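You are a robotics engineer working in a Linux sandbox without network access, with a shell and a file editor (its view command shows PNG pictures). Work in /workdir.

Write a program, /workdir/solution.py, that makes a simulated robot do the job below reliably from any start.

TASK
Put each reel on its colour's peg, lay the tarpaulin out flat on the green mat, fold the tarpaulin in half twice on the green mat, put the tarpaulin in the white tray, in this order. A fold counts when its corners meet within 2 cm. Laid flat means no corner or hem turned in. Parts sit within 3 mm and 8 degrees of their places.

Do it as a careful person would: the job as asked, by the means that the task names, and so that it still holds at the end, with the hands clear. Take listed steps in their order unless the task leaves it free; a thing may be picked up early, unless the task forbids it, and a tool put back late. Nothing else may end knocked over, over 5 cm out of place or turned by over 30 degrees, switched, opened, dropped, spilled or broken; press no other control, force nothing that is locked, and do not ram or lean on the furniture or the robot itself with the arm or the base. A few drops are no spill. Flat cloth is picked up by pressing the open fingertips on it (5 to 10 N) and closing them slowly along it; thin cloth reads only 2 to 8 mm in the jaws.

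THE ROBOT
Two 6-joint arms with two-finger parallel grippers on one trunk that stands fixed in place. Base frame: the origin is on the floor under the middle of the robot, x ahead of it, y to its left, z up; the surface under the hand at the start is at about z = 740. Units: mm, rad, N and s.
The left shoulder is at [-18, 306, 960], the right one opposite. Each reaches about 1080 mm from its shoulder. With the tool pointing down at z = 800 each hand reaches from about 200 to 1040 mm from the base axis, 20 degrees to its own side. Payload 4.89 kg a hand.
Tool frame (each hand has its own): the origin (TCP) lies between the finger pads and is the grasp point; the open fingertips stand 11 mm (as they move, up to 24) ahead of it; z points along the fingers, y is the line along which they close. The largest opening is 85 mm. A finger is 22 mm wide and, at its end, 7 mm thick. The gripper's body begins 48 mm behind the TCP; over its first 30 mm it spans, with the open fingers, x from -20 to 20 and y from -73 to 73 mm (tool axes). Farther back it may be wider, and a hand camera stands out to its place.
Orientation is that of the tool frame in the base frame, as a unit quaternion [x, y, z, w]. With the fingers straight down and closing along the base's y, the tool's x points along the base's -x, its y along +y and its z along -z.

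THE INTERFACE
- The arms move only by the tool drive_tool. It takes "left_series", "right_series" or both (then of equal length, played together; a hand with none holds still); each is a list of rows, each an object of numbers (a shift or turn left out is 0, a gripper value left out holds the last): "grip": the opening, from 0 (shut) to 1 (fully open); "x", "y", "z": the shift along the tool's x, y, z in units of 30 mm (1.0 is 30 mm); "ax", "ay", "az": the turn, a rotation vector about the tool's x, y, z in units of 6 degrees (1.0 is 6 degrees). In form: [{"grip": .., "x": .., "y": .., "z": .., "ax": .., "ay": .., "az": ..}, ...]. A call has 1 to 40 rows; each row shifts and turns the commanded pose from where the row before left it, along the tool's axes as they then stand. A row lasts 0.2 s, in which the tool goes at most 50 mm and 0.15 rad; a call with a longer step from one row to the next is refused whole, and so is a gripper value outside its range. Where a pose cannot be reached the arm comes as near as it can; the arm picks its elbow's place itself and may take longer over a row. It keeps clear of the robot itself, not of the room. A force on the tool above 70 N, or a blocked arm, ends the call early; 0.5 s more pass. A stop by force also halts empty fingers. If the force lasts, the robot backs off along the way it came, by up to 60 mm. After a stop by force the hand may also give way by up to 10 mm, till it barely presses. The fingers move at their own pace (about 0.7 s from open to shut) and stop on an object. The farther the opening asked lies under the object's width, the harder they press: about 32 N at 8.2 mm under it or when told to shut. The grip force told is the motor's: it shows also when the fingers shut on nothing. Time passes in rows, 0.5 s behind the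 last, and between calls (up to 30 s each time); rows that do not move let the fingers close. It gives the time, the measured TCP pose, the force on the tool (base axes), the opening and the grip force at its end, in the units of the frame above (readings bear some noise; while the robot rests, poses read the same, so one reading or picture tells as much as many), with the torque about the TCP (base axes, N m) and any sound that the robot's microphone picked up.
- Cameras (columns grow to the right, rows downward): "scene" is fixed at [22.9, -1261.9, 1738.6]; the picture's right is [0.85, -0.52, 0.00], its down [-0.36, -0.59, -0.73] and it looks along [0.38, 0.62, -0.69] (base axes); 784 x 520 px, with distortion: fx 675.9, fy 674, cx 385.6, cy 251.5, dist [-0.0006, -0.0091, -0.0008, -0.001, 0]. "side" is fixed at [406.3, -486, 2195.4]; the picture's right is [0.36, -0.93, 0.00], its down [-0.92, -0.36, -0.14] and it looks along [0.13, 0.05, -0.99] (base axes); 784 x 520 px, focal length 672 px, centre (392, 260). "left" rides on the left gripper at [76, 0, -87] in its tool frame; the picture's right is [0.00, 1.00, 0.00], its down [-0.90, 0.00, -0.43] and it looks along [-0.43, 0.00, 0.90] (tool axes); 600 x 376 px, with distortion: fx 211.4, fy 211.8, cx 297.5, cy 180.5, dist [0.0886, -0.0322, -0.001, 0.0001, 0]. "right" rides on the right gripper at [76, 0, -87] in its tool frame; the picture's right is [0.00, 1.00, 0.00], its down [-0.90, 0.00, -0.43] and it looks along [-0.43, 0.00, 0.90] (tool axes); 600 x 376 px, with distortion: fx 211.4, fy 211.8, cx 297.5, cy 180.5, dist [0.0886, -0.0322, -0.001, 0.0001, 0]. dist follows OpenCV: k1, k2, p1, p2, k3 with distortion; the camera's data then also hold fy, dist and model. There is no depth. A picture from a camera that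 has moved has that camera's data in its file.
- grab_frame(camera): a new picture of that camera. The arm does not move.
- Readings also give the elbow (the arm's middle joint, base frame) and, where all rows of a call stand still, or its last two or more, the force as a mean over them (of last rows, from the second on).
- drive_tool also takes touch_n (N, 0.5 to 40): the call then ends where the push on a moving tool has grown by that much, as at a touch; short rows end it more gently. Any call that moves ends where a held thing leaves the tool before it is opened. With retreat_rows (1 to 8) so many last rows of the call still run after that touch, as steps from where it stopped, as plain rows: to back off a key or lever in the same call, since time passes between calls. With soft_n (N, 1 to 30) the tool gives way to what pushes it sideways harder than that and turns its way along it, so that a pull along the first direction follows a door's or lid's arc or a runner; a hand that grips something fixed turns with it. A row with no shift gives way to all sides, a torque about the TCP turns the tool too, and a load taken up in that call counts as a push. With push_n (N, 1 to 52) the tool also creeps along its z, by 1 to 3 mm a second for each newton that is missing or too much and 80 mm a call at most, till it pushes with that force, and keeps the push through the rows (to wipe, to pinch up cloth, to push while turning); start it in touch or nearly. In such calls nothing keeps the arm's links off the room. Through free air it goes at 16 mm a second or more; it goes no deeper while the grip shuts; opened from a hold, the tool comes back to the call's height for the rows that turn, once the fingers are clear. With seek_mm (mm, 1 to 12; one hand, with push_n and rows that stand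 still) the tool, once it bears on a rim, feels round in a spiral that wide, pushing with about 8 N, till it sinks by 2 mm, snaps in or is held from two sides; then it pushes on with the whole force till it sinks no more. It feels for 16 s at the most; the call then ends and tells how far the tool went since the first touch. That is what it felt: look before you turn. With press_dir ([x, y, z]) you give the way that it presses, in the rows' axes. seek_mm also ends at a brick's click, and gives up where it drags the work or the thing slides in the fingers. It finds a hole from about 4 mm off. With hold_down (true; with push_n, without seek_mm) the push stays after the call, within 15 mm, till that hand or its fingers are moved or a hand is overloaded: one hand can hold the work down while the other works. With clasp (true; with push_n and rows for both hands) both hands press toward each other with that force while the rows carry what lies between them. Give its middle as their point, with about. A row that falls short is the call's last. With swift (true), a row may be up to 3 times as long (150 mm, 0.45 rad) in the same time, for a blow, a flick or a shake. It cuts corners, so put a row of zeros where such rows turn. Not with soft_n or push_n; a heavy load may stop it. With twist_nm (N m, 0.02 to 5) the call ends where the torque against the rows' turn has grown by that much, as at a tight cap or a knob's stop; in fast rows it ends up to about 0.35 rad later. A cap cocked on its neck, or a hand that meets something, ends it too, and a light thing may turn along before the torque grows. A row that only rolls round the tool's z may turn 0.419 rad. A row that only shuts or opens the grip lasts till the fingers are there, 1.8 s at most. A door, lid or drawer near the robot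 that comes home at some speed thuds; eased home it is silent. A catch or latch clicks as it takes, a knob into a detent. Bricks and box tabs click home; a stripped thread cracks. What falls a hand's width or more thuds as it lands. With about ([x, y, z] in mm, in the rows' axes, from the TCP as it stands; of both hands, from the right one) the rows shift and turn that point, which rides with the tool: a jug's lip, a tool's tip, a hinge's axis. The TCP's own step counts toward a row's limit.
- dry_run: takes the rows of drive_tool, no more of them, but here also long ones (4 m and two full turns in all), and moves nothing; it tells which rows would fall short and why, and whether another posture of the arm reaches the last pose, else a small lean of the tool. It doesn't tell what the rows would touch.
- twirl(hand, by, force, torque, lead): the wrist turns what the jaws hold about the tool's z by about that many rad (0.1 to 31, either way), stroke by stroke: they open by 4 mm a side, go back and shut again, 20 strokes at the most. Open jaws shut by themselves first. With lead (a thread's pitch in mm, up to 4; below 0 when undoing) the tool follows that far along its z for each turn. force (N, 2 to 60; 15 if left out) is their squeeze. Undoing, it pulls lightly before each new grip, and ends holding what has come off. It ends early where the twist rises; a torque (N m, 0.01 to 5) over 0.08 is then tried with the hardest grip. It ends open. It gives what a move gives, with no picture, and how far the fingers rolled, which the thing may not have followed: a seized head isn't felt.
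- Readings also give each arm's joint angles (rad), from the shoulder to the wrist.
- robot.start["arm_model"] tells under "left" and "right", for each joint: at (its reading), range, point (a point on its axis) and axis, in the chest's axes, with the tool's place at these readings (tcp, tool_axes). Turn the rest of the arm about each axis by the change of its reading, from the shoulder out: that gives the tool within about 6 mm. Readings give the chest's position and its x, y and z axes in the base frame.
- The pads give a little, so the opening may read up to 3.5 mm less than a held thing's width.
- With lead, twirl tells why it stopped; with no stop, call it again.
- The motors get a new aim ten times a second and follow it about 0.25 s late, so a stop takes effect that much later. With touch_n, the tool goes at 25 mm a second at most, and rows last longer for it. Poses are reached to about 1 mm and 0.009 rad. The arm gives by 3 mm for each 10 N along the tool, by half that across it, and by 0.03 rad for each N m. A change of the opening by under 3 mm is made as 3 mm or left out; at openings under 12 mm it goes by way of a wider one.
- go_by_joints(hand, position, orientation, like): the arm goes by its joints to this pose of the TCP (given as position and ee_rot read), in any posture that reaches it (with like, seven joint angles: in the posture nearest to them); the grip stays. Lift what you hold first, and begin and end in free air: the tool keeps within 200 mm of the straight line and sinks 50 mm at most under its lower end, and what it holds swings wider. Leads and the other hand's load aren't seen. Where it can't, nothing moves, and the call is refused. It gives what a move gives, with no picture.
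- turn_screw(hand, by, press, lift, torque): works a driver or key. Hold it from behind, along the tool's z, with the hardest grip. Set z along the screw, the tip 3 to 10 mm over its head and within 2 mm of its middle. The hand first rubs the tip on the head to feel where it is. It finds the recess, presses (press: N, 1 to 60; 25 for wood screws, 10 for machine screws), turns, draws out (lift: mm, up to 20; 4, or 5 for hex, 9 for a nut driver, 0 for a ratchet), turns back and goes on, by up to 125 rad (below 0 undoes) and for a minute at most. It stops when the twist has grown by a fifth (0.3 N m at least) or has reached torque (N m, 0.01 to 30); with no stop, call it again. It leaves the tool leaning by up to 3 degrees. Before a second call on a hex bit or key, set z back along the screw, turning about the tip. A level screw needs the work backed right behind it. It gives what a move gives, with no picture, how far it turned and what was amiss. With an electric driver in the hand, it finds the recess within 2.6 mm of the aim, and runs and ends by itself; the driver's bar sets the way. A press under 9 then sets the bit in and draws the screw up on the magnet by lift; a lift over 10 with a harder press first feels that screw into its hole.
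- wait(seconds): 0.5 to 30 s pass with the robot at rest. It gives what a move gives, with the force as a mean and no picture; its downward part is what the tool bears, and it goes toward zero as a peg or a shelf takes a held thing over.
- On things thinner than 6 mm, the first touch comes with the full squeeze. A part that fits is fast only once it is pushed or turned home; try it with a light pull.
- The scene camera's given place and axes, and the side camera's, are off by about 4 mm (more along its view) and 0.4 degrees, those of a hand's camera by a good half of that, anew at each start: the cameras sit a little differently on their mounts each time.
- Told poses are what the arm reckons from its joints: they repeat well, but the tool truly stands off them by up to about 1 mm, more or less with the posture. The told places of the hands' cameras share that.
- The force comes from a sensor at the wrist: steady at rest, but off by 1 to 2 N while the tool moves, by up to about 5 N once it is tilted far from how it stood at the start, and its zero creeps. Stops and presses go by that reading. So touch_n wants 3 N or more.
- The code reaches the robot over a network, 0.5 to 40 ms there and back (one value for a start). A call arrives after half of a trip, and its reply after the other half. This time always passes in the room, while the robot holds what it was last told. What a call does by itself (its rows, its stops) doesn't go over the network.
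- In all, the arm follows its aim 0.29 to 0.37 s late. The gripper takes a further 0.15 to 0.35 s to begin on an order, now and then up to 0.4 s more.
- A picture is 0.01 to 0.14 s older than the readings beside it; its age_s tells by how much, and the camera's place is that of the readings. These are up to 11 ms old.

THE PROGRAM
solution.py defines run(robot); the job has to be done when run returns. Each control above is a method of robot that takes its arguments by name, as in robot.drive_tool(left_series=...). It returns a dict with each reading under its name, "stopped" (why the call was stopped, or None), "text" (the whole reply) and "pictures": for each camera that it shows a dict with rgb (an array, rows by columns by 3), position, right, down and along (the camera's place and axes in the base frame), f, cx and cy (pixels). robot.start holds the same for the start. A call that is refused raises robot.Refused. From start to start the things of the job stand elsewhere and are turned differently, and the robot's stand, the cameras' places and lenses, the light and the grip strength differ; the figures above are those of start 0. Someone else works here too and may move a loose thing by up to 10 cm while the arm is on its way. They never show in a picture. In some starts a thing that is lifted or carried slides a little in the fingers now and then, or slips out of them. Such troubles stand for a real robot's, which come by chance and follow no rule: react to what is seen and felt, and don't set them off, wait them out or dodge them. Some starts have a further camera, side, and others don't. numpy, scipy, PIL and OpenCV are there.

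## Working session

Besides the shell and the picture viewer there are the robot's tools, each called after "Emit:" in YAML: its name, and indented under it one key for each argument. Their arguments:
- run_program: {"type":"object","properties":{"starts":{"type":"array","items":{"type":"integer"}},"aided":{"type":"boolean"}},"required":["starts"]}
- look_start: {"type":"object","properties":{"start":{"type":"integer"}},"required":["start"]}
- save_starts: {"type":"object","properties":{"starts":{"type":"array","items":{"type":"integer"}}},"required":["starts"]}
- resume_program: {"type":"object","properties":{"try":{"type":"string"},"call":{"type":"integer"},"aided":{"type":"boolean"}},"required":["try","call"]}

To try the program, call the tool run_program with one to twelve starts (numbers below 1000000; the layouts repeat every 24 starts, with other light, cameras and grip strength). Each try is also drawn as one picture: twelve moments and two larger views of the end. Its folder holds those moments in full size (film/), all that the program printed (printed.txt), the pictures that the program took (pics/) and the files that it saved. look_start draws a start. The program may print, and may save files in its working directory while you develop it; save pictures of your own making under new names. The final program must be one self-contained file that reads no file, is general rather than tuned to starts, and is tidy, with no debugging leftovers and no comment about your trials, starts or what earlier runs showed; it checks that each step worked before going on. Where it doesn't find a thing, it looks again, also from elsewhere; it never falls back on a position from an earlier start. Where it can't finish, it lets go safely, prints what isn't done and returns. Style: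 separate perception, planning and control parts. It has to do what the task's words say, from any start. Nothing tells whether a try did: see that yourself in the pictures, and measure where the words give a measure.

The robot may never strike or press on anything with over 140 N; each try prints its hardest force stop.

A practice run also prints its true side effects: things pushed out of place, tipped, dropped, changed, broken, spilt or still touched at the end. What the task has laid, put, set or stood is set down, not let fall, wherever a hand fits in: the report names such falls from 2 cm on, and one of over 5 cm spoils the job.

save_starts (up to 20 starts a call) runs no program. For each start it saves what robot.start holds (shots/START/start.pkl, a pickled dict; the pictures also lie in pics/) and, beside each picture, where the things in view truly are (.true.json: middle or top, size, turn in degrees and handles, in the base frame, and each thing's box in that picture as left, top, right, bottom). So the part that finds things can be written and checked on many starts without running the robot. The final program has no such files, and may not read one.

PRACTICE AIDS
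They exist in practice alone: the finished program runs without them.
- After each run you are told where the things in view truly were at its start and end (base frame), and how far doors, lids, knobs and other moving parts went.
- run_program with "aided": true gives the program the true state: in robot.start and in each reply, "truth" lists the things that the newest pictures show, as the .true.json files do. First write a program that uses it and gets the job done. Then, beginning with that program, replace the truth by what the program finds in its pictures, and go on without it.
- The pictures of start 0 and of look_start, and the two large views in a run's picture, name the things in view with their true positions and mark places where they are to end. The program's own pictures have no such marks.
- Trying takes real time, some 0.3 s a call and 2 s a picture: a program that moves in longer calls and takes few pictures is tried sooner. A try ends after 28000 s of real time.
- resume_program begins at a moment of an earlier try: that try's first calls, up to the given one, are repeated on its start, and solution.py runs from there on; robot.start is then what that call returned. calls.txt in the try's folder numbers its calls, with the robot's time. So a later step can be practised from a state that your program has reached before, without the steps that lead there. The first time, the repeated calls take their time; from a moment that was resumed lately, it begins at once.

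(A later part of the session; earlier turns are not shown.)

Emit:
run_program:
  starts: [0,1,4,8,10,18,22,23]
  aided: true

```text
start 0: the program ran to its end; ended at 171 s after 93 calls; force stops 0; side effects: none; picture: runs/015_start0/film.png
truly, at the start (base frame, mm): red strap reel middle [610.0, -623.0, 755.0], turned -151.0 degrees; yellow strap reel middle [541.0, -532.0, 755.0], turned -167.0 degrees; green strap reel middle [606.0, -323.0, 755.0], turned -153.0 degrees; black strap reel middle [485.0, -445.0, 755.0], turned 73.0 degrees; tarpaulin middle [882.0, -227.0, 741.0], its own corners [[1109.0, -261.0, 745.0], [856.0, -9.0, 743.0], [664.0, -189.0, 745.0], [917.0, -445.0, 741.0]], 100% lying open; green mat top [636.0, -438.0, 742.0], turned -135.0 degrees; white tray top [430.0, -706.0, 745.0], turned -135.0 degrees; white tray middle [403.0, -679.0, 758.0], turned -135.0 degrees; bearing packet middle [308.0, -810.0, 749.0], turned -141.0 degrees; spare servo middle [232.0, -733.0, 750.0], turned -127.0 degrees; spares box left side middle [231.0, -849.0, 741.0], turned to -0.0 degrees (shut 90.0, open 0.0); spares box left back ear middle [293.0, -912.0, 741.0], turned to 0.0 degrees (shut 90.0, open 0.0); spares box left front ear middle [168.0, -786.0, 741.0], turned to -0.0 degrees (shut 90.0, open 0.0)
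truly, at the end (base frame, mm): red strap reel middle [366.0, -539.0, 758.0], turned -151.0 degrees; yellow strap reel middle [331.0, -572.0, 758.0], turned -167.0 degrees; green strap reel middle [297.0, -608.0, 758.0], turned -152.0 degrees; black strap reel middle [263.0, -642.0, 758.0], turned 73.0 degrees; tarpaulin middle [632.0, -441.0, 745.0], its own corners [[627.0, -655.0, 743.0], [827.0, -444.0, 743.0], [658.0, -233.0, 744.0], [432.0, -469.0, 743.0]], 88% lying open; green mat top [636.0, -438.0, 742.0], turned -135.0 degrees; white tray top [430.0, -706.0, 745.0], turned -135.0 degrees; white tray middle [403.0, -679.0, 758.0], turned -135.0 degrees
truly, parts that move: spares box left side turns from 90 (shut) to 0 (open) degrees: -0 at the start, -0 to -0 on the way, -0 at the end; spares box left back ear turns from 90 (shut) to 0 (open) degrees: 0 at the start, 0 to 0 on the way, 0 at the end; spares box left front ear turns from 90 (shut) to 0 (open) degrees: -0 at the start, -0 to -0 on the way, -0 at the end; spares box inner wall turns from 90 (shut) to 0 (open) degrees: -0 at the start, -0 to -0 on the way, -0 at the end; spares box wall top turns from 90 (shut) to 0 (open) degrees: -0 at the start, -0 to -0 on the way, -0 at the end; spares box front wall turns from 90 (shut) to 0 (open) degrees: -0 at the start, -0 to -0 on the way, -0 at the end; spares box left lid wing turns from 90 (shut) to 0 (open) degrees: 0 at the start, 0 to 0 on the way, 0 at the end
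Stopped: stopped in row 3 (left hand): the held thing left the tool; the commanded pose is now the measured one.
Not done: the first fold; the second fold; the tarpaulin in the tray.

start 1: the program ran to its end; ended at 524 s after 290 calls; force stops 0; side effects: none; picture: runs/015_start1/film.png
truly, at the start (base frame, mm): red strap reel middle [747.0, 151.0, 755.0], turned 56.0 degrees; yellow strap reel middle [865.0, 43.0, 755.0], turned 118.0 degrees; green strap reel middle [790.0, 273.0, 755.0], turned -120.0 degrees; black strap reel middle [780.0, 67.0, 755.0], turned -90.0 degrees; tarpaulin middle [736.0, 522.0, 741.0], its own corners [[909.0, 647.0, 710.0], [563.0, 647.0, 757.0], [560.0, 387.0, 742.0], [919.0, 401.0, 743.0]], 98% lying open; green mat top [760.0, 190.0, 742.0], turned -90.0 degrees; white tray top [803.0, -145.0, 745.0], turned -90.0 degrees; spare servo middle [682.0, -305.0, 750.0], turned -82.0 degrees; white tray middle [765.0, -145.0, 758.0], turned -90.0 degrees; spares box left front ear middle [675.0, -387.0, 741.0], turned to -0.0 degrees (shut 90.0, open 0.0); bearing packet middle [790.0, -305.0, 749.0], turned -96.0 degrees; spares box left side middle [764.0, -387.0, 741.0], turned to -0.0 degrees (shut 90.0, open 0.0); spares box inner wall middle [616.0, -500.0, 741.0], turned to -0.0 degrees (shut 90.0, open 0.0)
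truly, at the end (base frame, mm): red strap reel middle [640.0, -72.0, 758.0], turned 56.0 degrees; yellow strap reel middle [640.0, -121.0, 758.0], turned 118.0 degrees; green strap reel middle [640.0, -170.0, 758.0], turned -120.0 degrees; black strap reel middle [639.0, -219.0, 758.0], turned -90.0 degrees; tarpaulin middle [682.0, 154.0, 746.0], its own corners [[750.0, 240.0, 746.0], [729.0, 241.0, 747.0], [734.0, 248.0, 743.0], [743.0, 245.0, 745.0]], 29% lying open; green mat top [760.0, 190.0, 742.0], turned -90.0 degrees; white tray top [803.0, -145.0, 745.0], turned -90.0 degrees
truly, parts that move: spares box left front ear turns from 90 (shut) to 0 (open) degrees: -0 at the start, -0 to -0 on the way, -0 at the end; spares box left side turns from 90 (shut) to 0 (open) degrees: -0 at the start, -0 to -0 on the way, -0 at the end; spares box inner wall turns from 90 (shut) to 0 (open) degrees: -0 at the start, -0 to -0 on the way, -0 at the end; spares box wall top turns from 90 (shut) to 0 (open) degrees: -0 at the start, -0 to -0 on the way, -0 at the end; spares box front wall turns from 90 (shut) to 0 (open) degrees: -0 at the start, -0 to -0 on the way, -0 at the end; spares box left back ear turns from 90 (shut) to 0 (open) degrees: 0 at the start, 0 to 0 on the way, 0 at the end; spares box left lid wing turns from 90 (shut) to 0 (open) degrees: 0 at the start, 0 to 0 on the way, 0 at the end
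Done.

start 4: the program ran to its end; ended at 986 s after 549 calls; force stops 0; side effects: none; picture: runs/015_start4/film.png
truly, at the start (base frame, mm): red strap reel middle [800.0, 205.0, 755.0], turned 14.0 degrees; yellow strap reel middle [726.0, 212.0, 755.0], turned -153.0 degrees; green strap reel middle [841.0, 105.0, 755.0], turned 78.0 degrees; black strap reel middle [631.0, 281.0, 755.0], turned 128.0 degrees; tarpaulin middle [714.0, 602.0, 741.0], its own corners [[901.0, 741.0, 738.0], [541.0, 741.0, 739.0], [532.0, 471.0, 744.0], [893.0, 472.0, 743.0]], 100% lying open; green mat top [710.0, 290.0, 742.0], turned -90.0 degrees; white tray top [753.0, -45.0, 745.0], turned -90.0 degrees; white tray middle [715.0, -45.0, 758.0], turned -90.0 degrees; spare servo middle [632.0, -205.0, 750.0], turned -82.0 degrees; bearing packet middle [740.0, -205.0, 749.0], turned -96.0 degrees; spares box left front ear middle [625.0, -287.0, 741.0], turned to -0.0 degrees (shut 90.0, open 0.0); spares box left side middle [714.0, -287.0, 741.0], turned to -0.0 degrees (shut 90.0, open 0.0); spares box left back ear middle [802.0, -287.0, 741.0], turned to 0.0 degrees (shut 90.0, open 0.0); spares box front wall middle [625.0, -400.0, 741.0], turned to -0.0 degrees (shut 90.0, open 0.0); spares box wall top middle [595.0, -400.0, 741.0], turned to -0.0 degrees (shut 90.0, open 0.0); spares box inner wall middle [566.0, -400.0, 741.0], turned to -0.0 degrees (shut 90.0, open 0.0)
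truly, at the end (base frame, mm): red strap reel middle [590.0, 29.0, 758.0], turned 14.0 degrees; yellow strap reel middle [590.0, -21.0, 758.0], turned 176.0 degrees; green strap reel middle [590.0, -70.0, 758.0], turned 76.0 degrees; black strap reel middle [590.0, -119.0, 758.0], turned 128.0 degrees; tarpaulin middle [639.0, 191.0, 747.0], its own corners [[719.0, 272.0, 743.0], [689.0, 279.0, 746.0], [695.0, 283.0, 743.0], [687.0, 279.0, 745.0]], 28% lying open; green mat top [710.0, 290.0, 742.0], turned -90.0 degrees; white tray top [753.0, -45.0, 745.0], turned -90.0 degrees; spare servo middle [632.0, -205.0, 750.0], turned -82.0 degrees; spares box left front ear middle [625.0, -287.0, 741.0], turned to -0.0 degrees (shut 90.0, open 0.0)
truly, parts that move: spares box left front ear turns from 90 (shut) to 0 (open) degrees: -0 at the start, -0 to -0 on the way, -0 at the end; spares box left side turns from 90 (shut) to 0 (open) degrees: -0 at the start, -0 to -0 on the way, -0 at the end; spares box left back ear turns from 90 (shut) to 0 (open) degrees: 0 at the start, 0 to 0 on the way, 0 at the end; spares box front wall turns from 90 (shut) to 0 (open) degrees: -0 at the start, -0 to -0 on the way, -0 at the end; spares box wall top turns from 90 (shut) to 0 (open) degrees: -0 at the start, -0 to -0 on the way, -0 at the end; spares box inner wall turns from 90 (shut) to 0 (open) degrees: -0 at the start, -0 to -0 on the way, -0 at the end; spares box left lid wing turns from 90 (shut) to 0 (open) degrees: 0 at the start, 0 to 0 on the way, 0 at the end
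Done.

start 8: the program ran to its end; ended at 323 s after 200 calls; force stops 0; side effects: none; picture: runs/015_start8/film.png
truly, at the start (base frame, mm): red strap reel middle [565.0, 50.0, 755.0], turned -35.0 degrees; yellow strap reel middle [624.0, 30.0, 755.0], turned 26.0 degrees; green strap reel middle [508.0, 64.0, 755.0], turned -41.0 degrees; black strap reel middle [523.0, 129.0, 755.0], turned -4.0 degrees; tarpaulin middle [512.0, 474.0, 741.0], its own corners [[688.0, 596.0, 727.0], [359.0, 597.0, 713.0], [326.0, 350.0, 738.0], [687.0, 342.0, 744.0]], 98% lying open; green mat top [560.0, 140.0, 742.0], turned -90.0 degrees; white tray top [603.0, -195.0, 745.0], turned -90.0 degrees; white tray middle [565.0, -195.0, 758.0], turned -90.0 degrees; bearing packet middle [590.0, -355.0, 749.0], turned -96.0 degrees; spare servo middle [483.0, -354.0, 750.0], turned -82.0 degrees
truly, at the end (base frame, mm): red strap reel middle [440.0, -121.0, 758.0], turned -35.0 degrees; yellow strap reel middle [440.0, -170.0, 758.0], turned -16.0 degrees; green strap reel middle [441.0, -219.0, 758.0], turned -85.0 degrees; black strap reel middle [440.0, -268.0, 758.0], turned -19.0 degrees; tarpaulin middle [535.0, 134.0, 743.0], its own corners [[672.0, -52.0, 743.0], [674.0, 303.0, 743.0], [406.0, 314.0, 744.0], [404.0, -39.0, 743.0]], 100% lying open; green mat top [560.0, 140.0, 742.0], turned -90.0 degrees; white tray top [603.0, -195.0, 745.0], turned -90.0 degrees; white tray middle [565.0, -195.0, 758.0], turned -90.0 degrees; spare servo middle [483.0, -354.0, 750.0], turned -82.0 degrees; bearing packet middle [590.0, -355.0, 749.0], turned -96.0 degrees; spares box left front ear middle [475.0, -437.0, 741.0], turned to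 -0.0 degrees (shut 90.0, open 0.0)
truly, parts that move: spares box left front ear turns from 90 (shut) to 0 (open) degrees: -0 at the start, -0 to -0 on the way, -0 at the end; spares box left side turns from 90 (shut) to 0 (open) degrees: -0 at the start, -0 to -0 on the way, -0 at the end; spares box inner wall turns from 90 (shut) to 0 (open) degrees: -0 at the start, -0 to -0 on the way, -0 at the end; spares box wall top turns from 90 (shut) to 0 (open) degrees: -0 at the start, -0 to -0 on the way, -0 at the end; spares box front wall turns from 90 (shut) to 0 (open) degrees: -0 at the start, -0 to -0 on the way, -0 at the end; spares box left back ear turns from 90 (shut) to 0 (open) degrees: 0 at the start, 0 to 0 on the way, 0 at the end; spares box left lid wing turns from 90 (shut) to 0 (open) degrees: 0 at the start, 0 to 0 on the way, 0 at the end; spares box right front ear turns from 90 (shut) to 0 (open) degrees: -0 at the start, -0 to -0 on the way, -0 at the end
Stopped: it does not lie flat on the mat.
Not done: the first fold; the second fold; the tarpaulin in the tray.

start 10: the program ran to its end; ended at 621 s after 355 calls; force stops 0; side effects: none; picture: runs/015_start10/film.png
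truly, at the start (base frame, mm): red strap reel middle [689.0, 93.0, 755.0], turned 13.0 degrees; yellow strap reel middle [779.0, 223.0, 755.0], turned -94.0 degrees; green strap reel middle [794.0, 128.0, 755.0], turned 144.0 degrees; black strap reel middle [714.0, 148.0, 755.0], turned -67.0 degrees; tarpaulin middle [719.0, 521.0, 741.0], its own corners [[893.0, 642.0, 715.0], [558.0, 648.0, 764.0], [538.0, 392.0, 745.0], [899.0, 396.0, 743.0]], 98% lying open; green mat top [710.0, 190.0, 742.0], turned -90.0 degrees; white tray top [753.0, -145.0, 745.0], turned -90.0 degrees; white tray middle [715.0, -145.0, 758.0], turned -90.0 degrees; spare servo middle [632.0, -305.0, 750.0], turned -82.0 degrees
truly, at the end (base frame, mm): red strap reel middle [589.0, -72.0, 758.0], turned 14.0 degrees; yellow strap reel middle [589.0, -120.0, 758.0], turned -101.0 degrees; green strap reel middle [589.0, -169.0, 758.0], turned 142.0 degrees; black strap reel middle [589.0, -219.0, 758.0], turned -71.0 degrees; tarpaulin middle [675.0, 217.0, 743.0], its own corners [[822.0, 39.0, 743.0], [803.0, 393.0, 743.0], [535.0, 390.0, 744.0], [552.0, 36.0, 743.0]], 100% lying open; green mat top [710.0, 190.0, 742.0], turned -90.0 degrees; white tray top [753.0, -145.0, 745.0], turned -90.0 degrees; spare servo middle [632.0, -305.0, 750.0], turned -82.0 degrees; white tray middle [715.0, -145.0, 758.0], turned -90.0 degrees
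truly, parts that move: spares box left front ear turns from 90 (shut) to 0 (open) degrees: -0 at the start, -0 to -0 on the way, -0 at the end; spares box left side turns from 90 (shut) to 0 (open) degrees: -0 at the start, -0 to -0 on the way, -0 at the end; spares box inner wall turns from 90 (shut) to 0 (open) degrees: -0 at the start, -0 to -0 on the way, -0 at the end; spares box wall top turns from 90 (shut) to 0 (open) degrees: -0 at the start, -0 to -0 on the way, -0 at the end; spares box front wall turns from 90 (shut) to 0 (open) degrees: -0 at the start, -0 to -0 on the way, -0 at the end; spares box left back ear turns from 90 (shut) to 0 (open) degrees: 0 at the start, 0 to 0 on the way, 0 at the end; spares box left lid wing turns from 90 (shut) to 0 (open) degrees: 0 at the start, 0 to 0 on the way, 0 at the end; spares box right side turns from 90 (shut) to 0 (open) degrees: -0 at the start, -0 to -0 on the way, -0 at the end
Stopped: it does not lie flat on the mat.
Not done: the first fold; the second fold; the tarpaulin in the tray.

start 18: the program ran to its end; ended at 360 s after 203 calls; force stops 0; side effects: none; picture: runs/015_start18/film.png
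truly, at the start (base frame, mm): red strap reel middle [677.0, 11.0, 755.0], turned -164.0 degrees; yellow strap reel middle [828.0, 92.0, 755.0], turned -38.0 degrees; green strap reel middle [839.0, -38.0, 755.0], turned -46.0 degrees; black strap reel middle [705.0, 187.0, 755.0], turned -73.0 degrees; tarpaulin middle [768.0, 454.0, 741.0], its own corners [[971.0, 567.0, 741.0], [628.0, 599.0, 763.0], [570.0, 350.0, 744.0], [927.0, 301.0, 741.0]], 100% lying open; green mat top [710.0, 140.0, 742.0], turned -90.0 degrees; white tray top [753.0, -195.0, 745.0], turned -90.0 degrees; white tray middle [715.0, -195.0, 758.0], turned -90.0 degrees; spare servo middle [632.0, -355.0, 750.0], turned -82.0 degrees; bearing packet middle [740.0, -355.0, 749.0], turned -96.0 degrees; spares box left front ear middle [625.0, -437.0, 741.0], turned to -0.0 degrees (shut 90.0, open 0.0); spares box left side middle [714.0, -437.0, 741.0], turned to -0.0 degrees (shut 90.0, open 0.0)
truly, at the end (base frame, mm): red strap reel middle [590.0, -122.0, 758.0], turned -165.0 degrees; yellow strap reel middle [590.0, -170.0, 758.0], turned -38.0 degrees; green strap reel middle [589.0, -220.0, 758.0], turned -61.0 degrees; black strap reel middle [590.0, -269.0, 758.0], turned -72.0 degrees; tarpaulin middle [693.0, 145.0, 743.0], its own corners [[834.0, -41.0, 743.0], [828.0, 313.0, 743.0], [561.0, 325.0, 744.0], [564.0, -31.0, 743.0]], 100% lying open; green mat top [710.0, 140.0, 742.0], turned -90.0 degrees; white tray top [753.0, -195.0, 745.0], turned -90.0 degrees; spare servo middle [632.0, -355.0, 750.0], turned -82.0 degrees; white tray middle [715.0, -195.0, 758.0], turned -90.0 degrees; spares box left front ear middle [625.0, -437.0, 741.0], turned to -0.0 degrees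 (shut 90.0, open 0.0)
truly, parts that move: spares box left front ear turns from 90 (shut) to 0 (open) degrees: -0 at the start, -0 to -0 on the way, -0 at the end; spares box left side turns from 90 (shut) to 0 (open) degrees: -0 at the start, -0 to -0 on the way, -0 at the end; spares box inner wall turns from 90 (shut) to 0 (open) degrees: -0 at the start, -0 to -0 on the way, -0 at the end; spares box wall top turns from 90 (shut) to 0 (open) degrees: -0 at the start, -0 to -0 on the way, -0 at the end; spares box front wall turns from 90 (shut) to 0 (open) degrees: -0 at the start, -0 to -0 on the way, -0 at the end; spares box left back ear turns from 90 (shut) to 0 (open) degrees: 0 at the start, 0 to 0 on the way, 0 at the end; spares box left lid wing turns from 90 (shut) to 0 (open) degrees: 0 at the start, 0 to 0 on the way, 0 at the end; spares box right front ear turns from 90 (shut) to 0 (open) degrees: -0 at the start, -0 to -0 on the way, -0 at the end
black reel, once more: it is no longer where it was seen
Stopped: it does not lie flat on the mat.
Not done: the first fold; the second fold; the tarpaulin in the tray.

start 22: the program ran to its end; ended at 492 s after 294 calls; force stops 0; side effects: none; picture: runs/015_start22/film.png
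truly, at the start (base frame, mm): red strap reel middle [743.0, 178.0, 755.0], turned 76.0 degrees; yellow strap reel middle [728.0, 97.0, 755.0], turned 140.0 degrees; green strap reel middle [783.0, 64.0, 755.0], turned -169.0 degrees; black strap reel middle [654.0, 146.0, 755.0], turned 61.0 degrees; tarpaulin middle [685.0, 523.0, 741.0], its own corners [[866.0, 649.0, 760.0], [516.0, 649.0, 720.0], [506.0, 390.0, 746.0], [864.0, 396.0, 741.0]], 99% lying open; green mat top [660.0, 190.0, 742.0], turned -90.0 degrees; white tray top [703.0, -145.0, 745.0], turned -90.0 degrees; white tray middle [665.0, -145.0, 758.0], turned -90.0 degrees; bearing packet middle [690.0, -305.0, 749.0], turned -96.0 degrees; spare servo middle [582.0, -305.0, 750.0], turned -82.0 degrees; spares box left side middle [664.0, -387.0, 741.0], turned to -0.0 degrees (shut 90.0, open 0.0); spares box left front ear middle [575.0, -387.0, 741.0], turned to -0.0 degrees (shut 90.0, open 0.0); spares box left back ear middle [752.0, -387.0, 741.0], turned to 0.0 degrees (shut 90.0, open 0.0); spares box left lid wing middle [842.0, -397.0, 741.0], turned to 0.0 degrees (shut 90.0, open 0.0)
truly, at the end (base frame, mm): red strap reel middle [540.0, -72.0, 758.0], turned 76.0 degrees; yellow strap reel middle [539.0, -121.0, 758.0], turned 140.0 degrees; green strap reel middle [540.0, -170.0, 758.0], turned 163.0 degrees; black strap reel middle [539.0, -219.0, 758.0], turned 61.0 degrees; tarpaulin middle [665.0, 180.0, 743.0], its own corners [[807.0, 1.0, 743.0], [797.0, 353.0, 743.0], [531.0, 357.0, 744.0], [541.0, 0.0, 743.0]], 100% lying open; green mat top [660.0, 190.0, 742.0], turned -90.0 degrees; white tray top [703.0, -145.0, 745.0], turned -90.0 degrees; spare servo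 middle [582.0, -305.0, 750.0], turned -82.0 degrees; spares box left front ear middle [575.0, -387.0, 741.0], turned to -0.0 degrees (shut 90.0, open 0.0); white tray middle [665.0, -145.0, 758.0], turned -90.0 degrees; bearing packet middle [690.0, -305.0, 749.0], turned -96.0 degrees; spares box left side middle [664.0, -387.0, 741.0], turned to -0.0 degrees (shut 90.0, open 0.0); spares box inner wall middle [516.0, -500.0, 741.0], turned to -0.0 degrees (shut 90.0, open 0.0)
truly, parts that move: spares box left side turns from 90 (shut) to 0 (open) degrees: -0 at the start, -0 to -0 on the way, -0 at the end; spares box left front ear turns from 90 (shut) to 0 (open) degrees: -0 at the start, -0 to -0 on the way, -0 at the end; spares box left back ear turns from 90 (shut) to 0 (open) degrees: 0 at the start, 0 to 0 on the way, 0 at the end; spares box left lid wing turns from 90 (shut) to 0 (open) degrees: 0 at the start, 0 to 0 on the way, 0 at the end; spares box inner wall turns from 90 (shut) to 0 (open) degrees: -0 at the start, -0 to -0 on the way, -0 at the end; spares box wall top turns from 90 (shut) to 0 (open) degrees: -0 at the start, -0 to -0 on the way, -0 at the end; spares box front wall turns from 90 (shut) to 0 (open) degrees: -0 at the start, -0 to -0 on the way, -0 at the end; spares box right front ear turns from 90 (shut) to 0 (open) degrees: -0 at the start, -0 to -0 on the way, -0 at the end
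Stopped: it does not lie flat on the mat.
Not done: the first fold; the second fold; the tarpaulin in the tray.

start 23: the program ran to its end; ended at 118 s after 67 calls; force stops 0; side effects: none; picture: runs/015_start23/film.png
truly, at the start (base frame, mm): red strap reel middle [778.0, 66.0, 755.0], turned -133.0 degrees; yellow strap reel middle [866.0, 92.0, 755.0], turned 13.0 degrees; green strap reel middle [810.0, 181.0, 755.0], turned 76.0 degrees; black strap reel middle [829.0, 263.0, 755.0], turned 41.0 degrees; tarpaulin middle [824.0, 571.0, 741.0], its own corners [[1013.0, 699.0, 754.0], [662.0, 697.0, 740.0], [637.0, 450.0, 744.0], [998.0, 434.0, 742.0]], 100% lying open; green mat top [810.0, 240.0, 742.0], turned -90.0 degrees; white tray top [853.0, -95.0, 745.0], turned -90.0 degrees; white tray middle [815.0, -95.0, 758.0], turned -90.0 degrees; spare servo middle [732.0, -255.0, 750.0], turned -82.0 degrees
truly, at the end (base frame, mm): red strap reel middle [778.0, 66.0, 755.0], turned -133.0 degrees; yellow strap reel middle [936.0, 74.0, 755.0], turned 13.0 degrees; green strap reel middle [688.0, -111.0, 758.0], turned 75.0 degrees; black strap reel middle [687.0, -161.0, 758.0], turned 41.0 degrees; tarpaulin middle [824.0, 571.0, 741.0], its own corners [[1013.0, 699.0, 754.0], [662.0, 697.0, 740.0], [637.0, 450.0, 744.0], [998.0, 434.0, 742.0]], 100% lying open; green mat top [810.0, 240.0, 742.0], turned -90.0 degrees; white tray top [851.0, -91.0, 745.0], turned -91.0 degrees; spare servo middle [732.0, -255.0, 750.0], turned -82.0 degrees; spares box left front ear middle [725.0, -337.0, 741.0], turned to -0.0 degrees (shut 90.0, open 0.0); spares box inner wall middle [666.0, -450.0, 741.0], turned to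 -0.0 degrees (shut 90.0, open 0.0)
truly, parts that move: spares box left front ear turns from 90 (shut) to 0 (open) degrees: -0 at the start, -0 to -0 on the way, -0 at the end; spares box left side turns from 90 (shut) to 0 (open) degrees: -0 at the start, -0 to -0 on the way, -0 at the end; spares box inner wall turns from 90 (shut) to 0 (open) degrees: -0 at the start, -0 to -0 on the way, -0 at the end; spares box wall top turns from 90 (shut) to 0 (open) degrees: -0 at the start, -0 to -0 on the way, -0 at the end; spares box front wall turns from 90 (shut) to 0 (open) degrees: -0 at the start, -0 to -0 on the way, -0 at the end; spares box left back ear turns from 90 (shut) to 0 (open) degrees: 0 at the start, 0 to 0 on the way, 0 at the end; spares box left lid wing turns from 90 (shut) to 0 (open) degrees: 0 at the start, 0 to 0 on the way, 0 at the end
yellow reel, once more: it is no longer where it was seen
yellow reel, once more: no hand can take it to its peg
yellow reel, once more: no hand can take it to its peg
yellow reel, once more: no hand can take it to its peg
yellow reel, once more: no hand can take it to its peg
yellow reel, once more: no hand can take it to its peg
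yellow reel, once more: no hand can take it to its peg
Stopped: no hand can take it to its peg.
Not done: the yellow reel on its peg; the red reel on its peg; laying the tarpaulin out; the first fold; the second fold; the tarpaulin in the tray.
```

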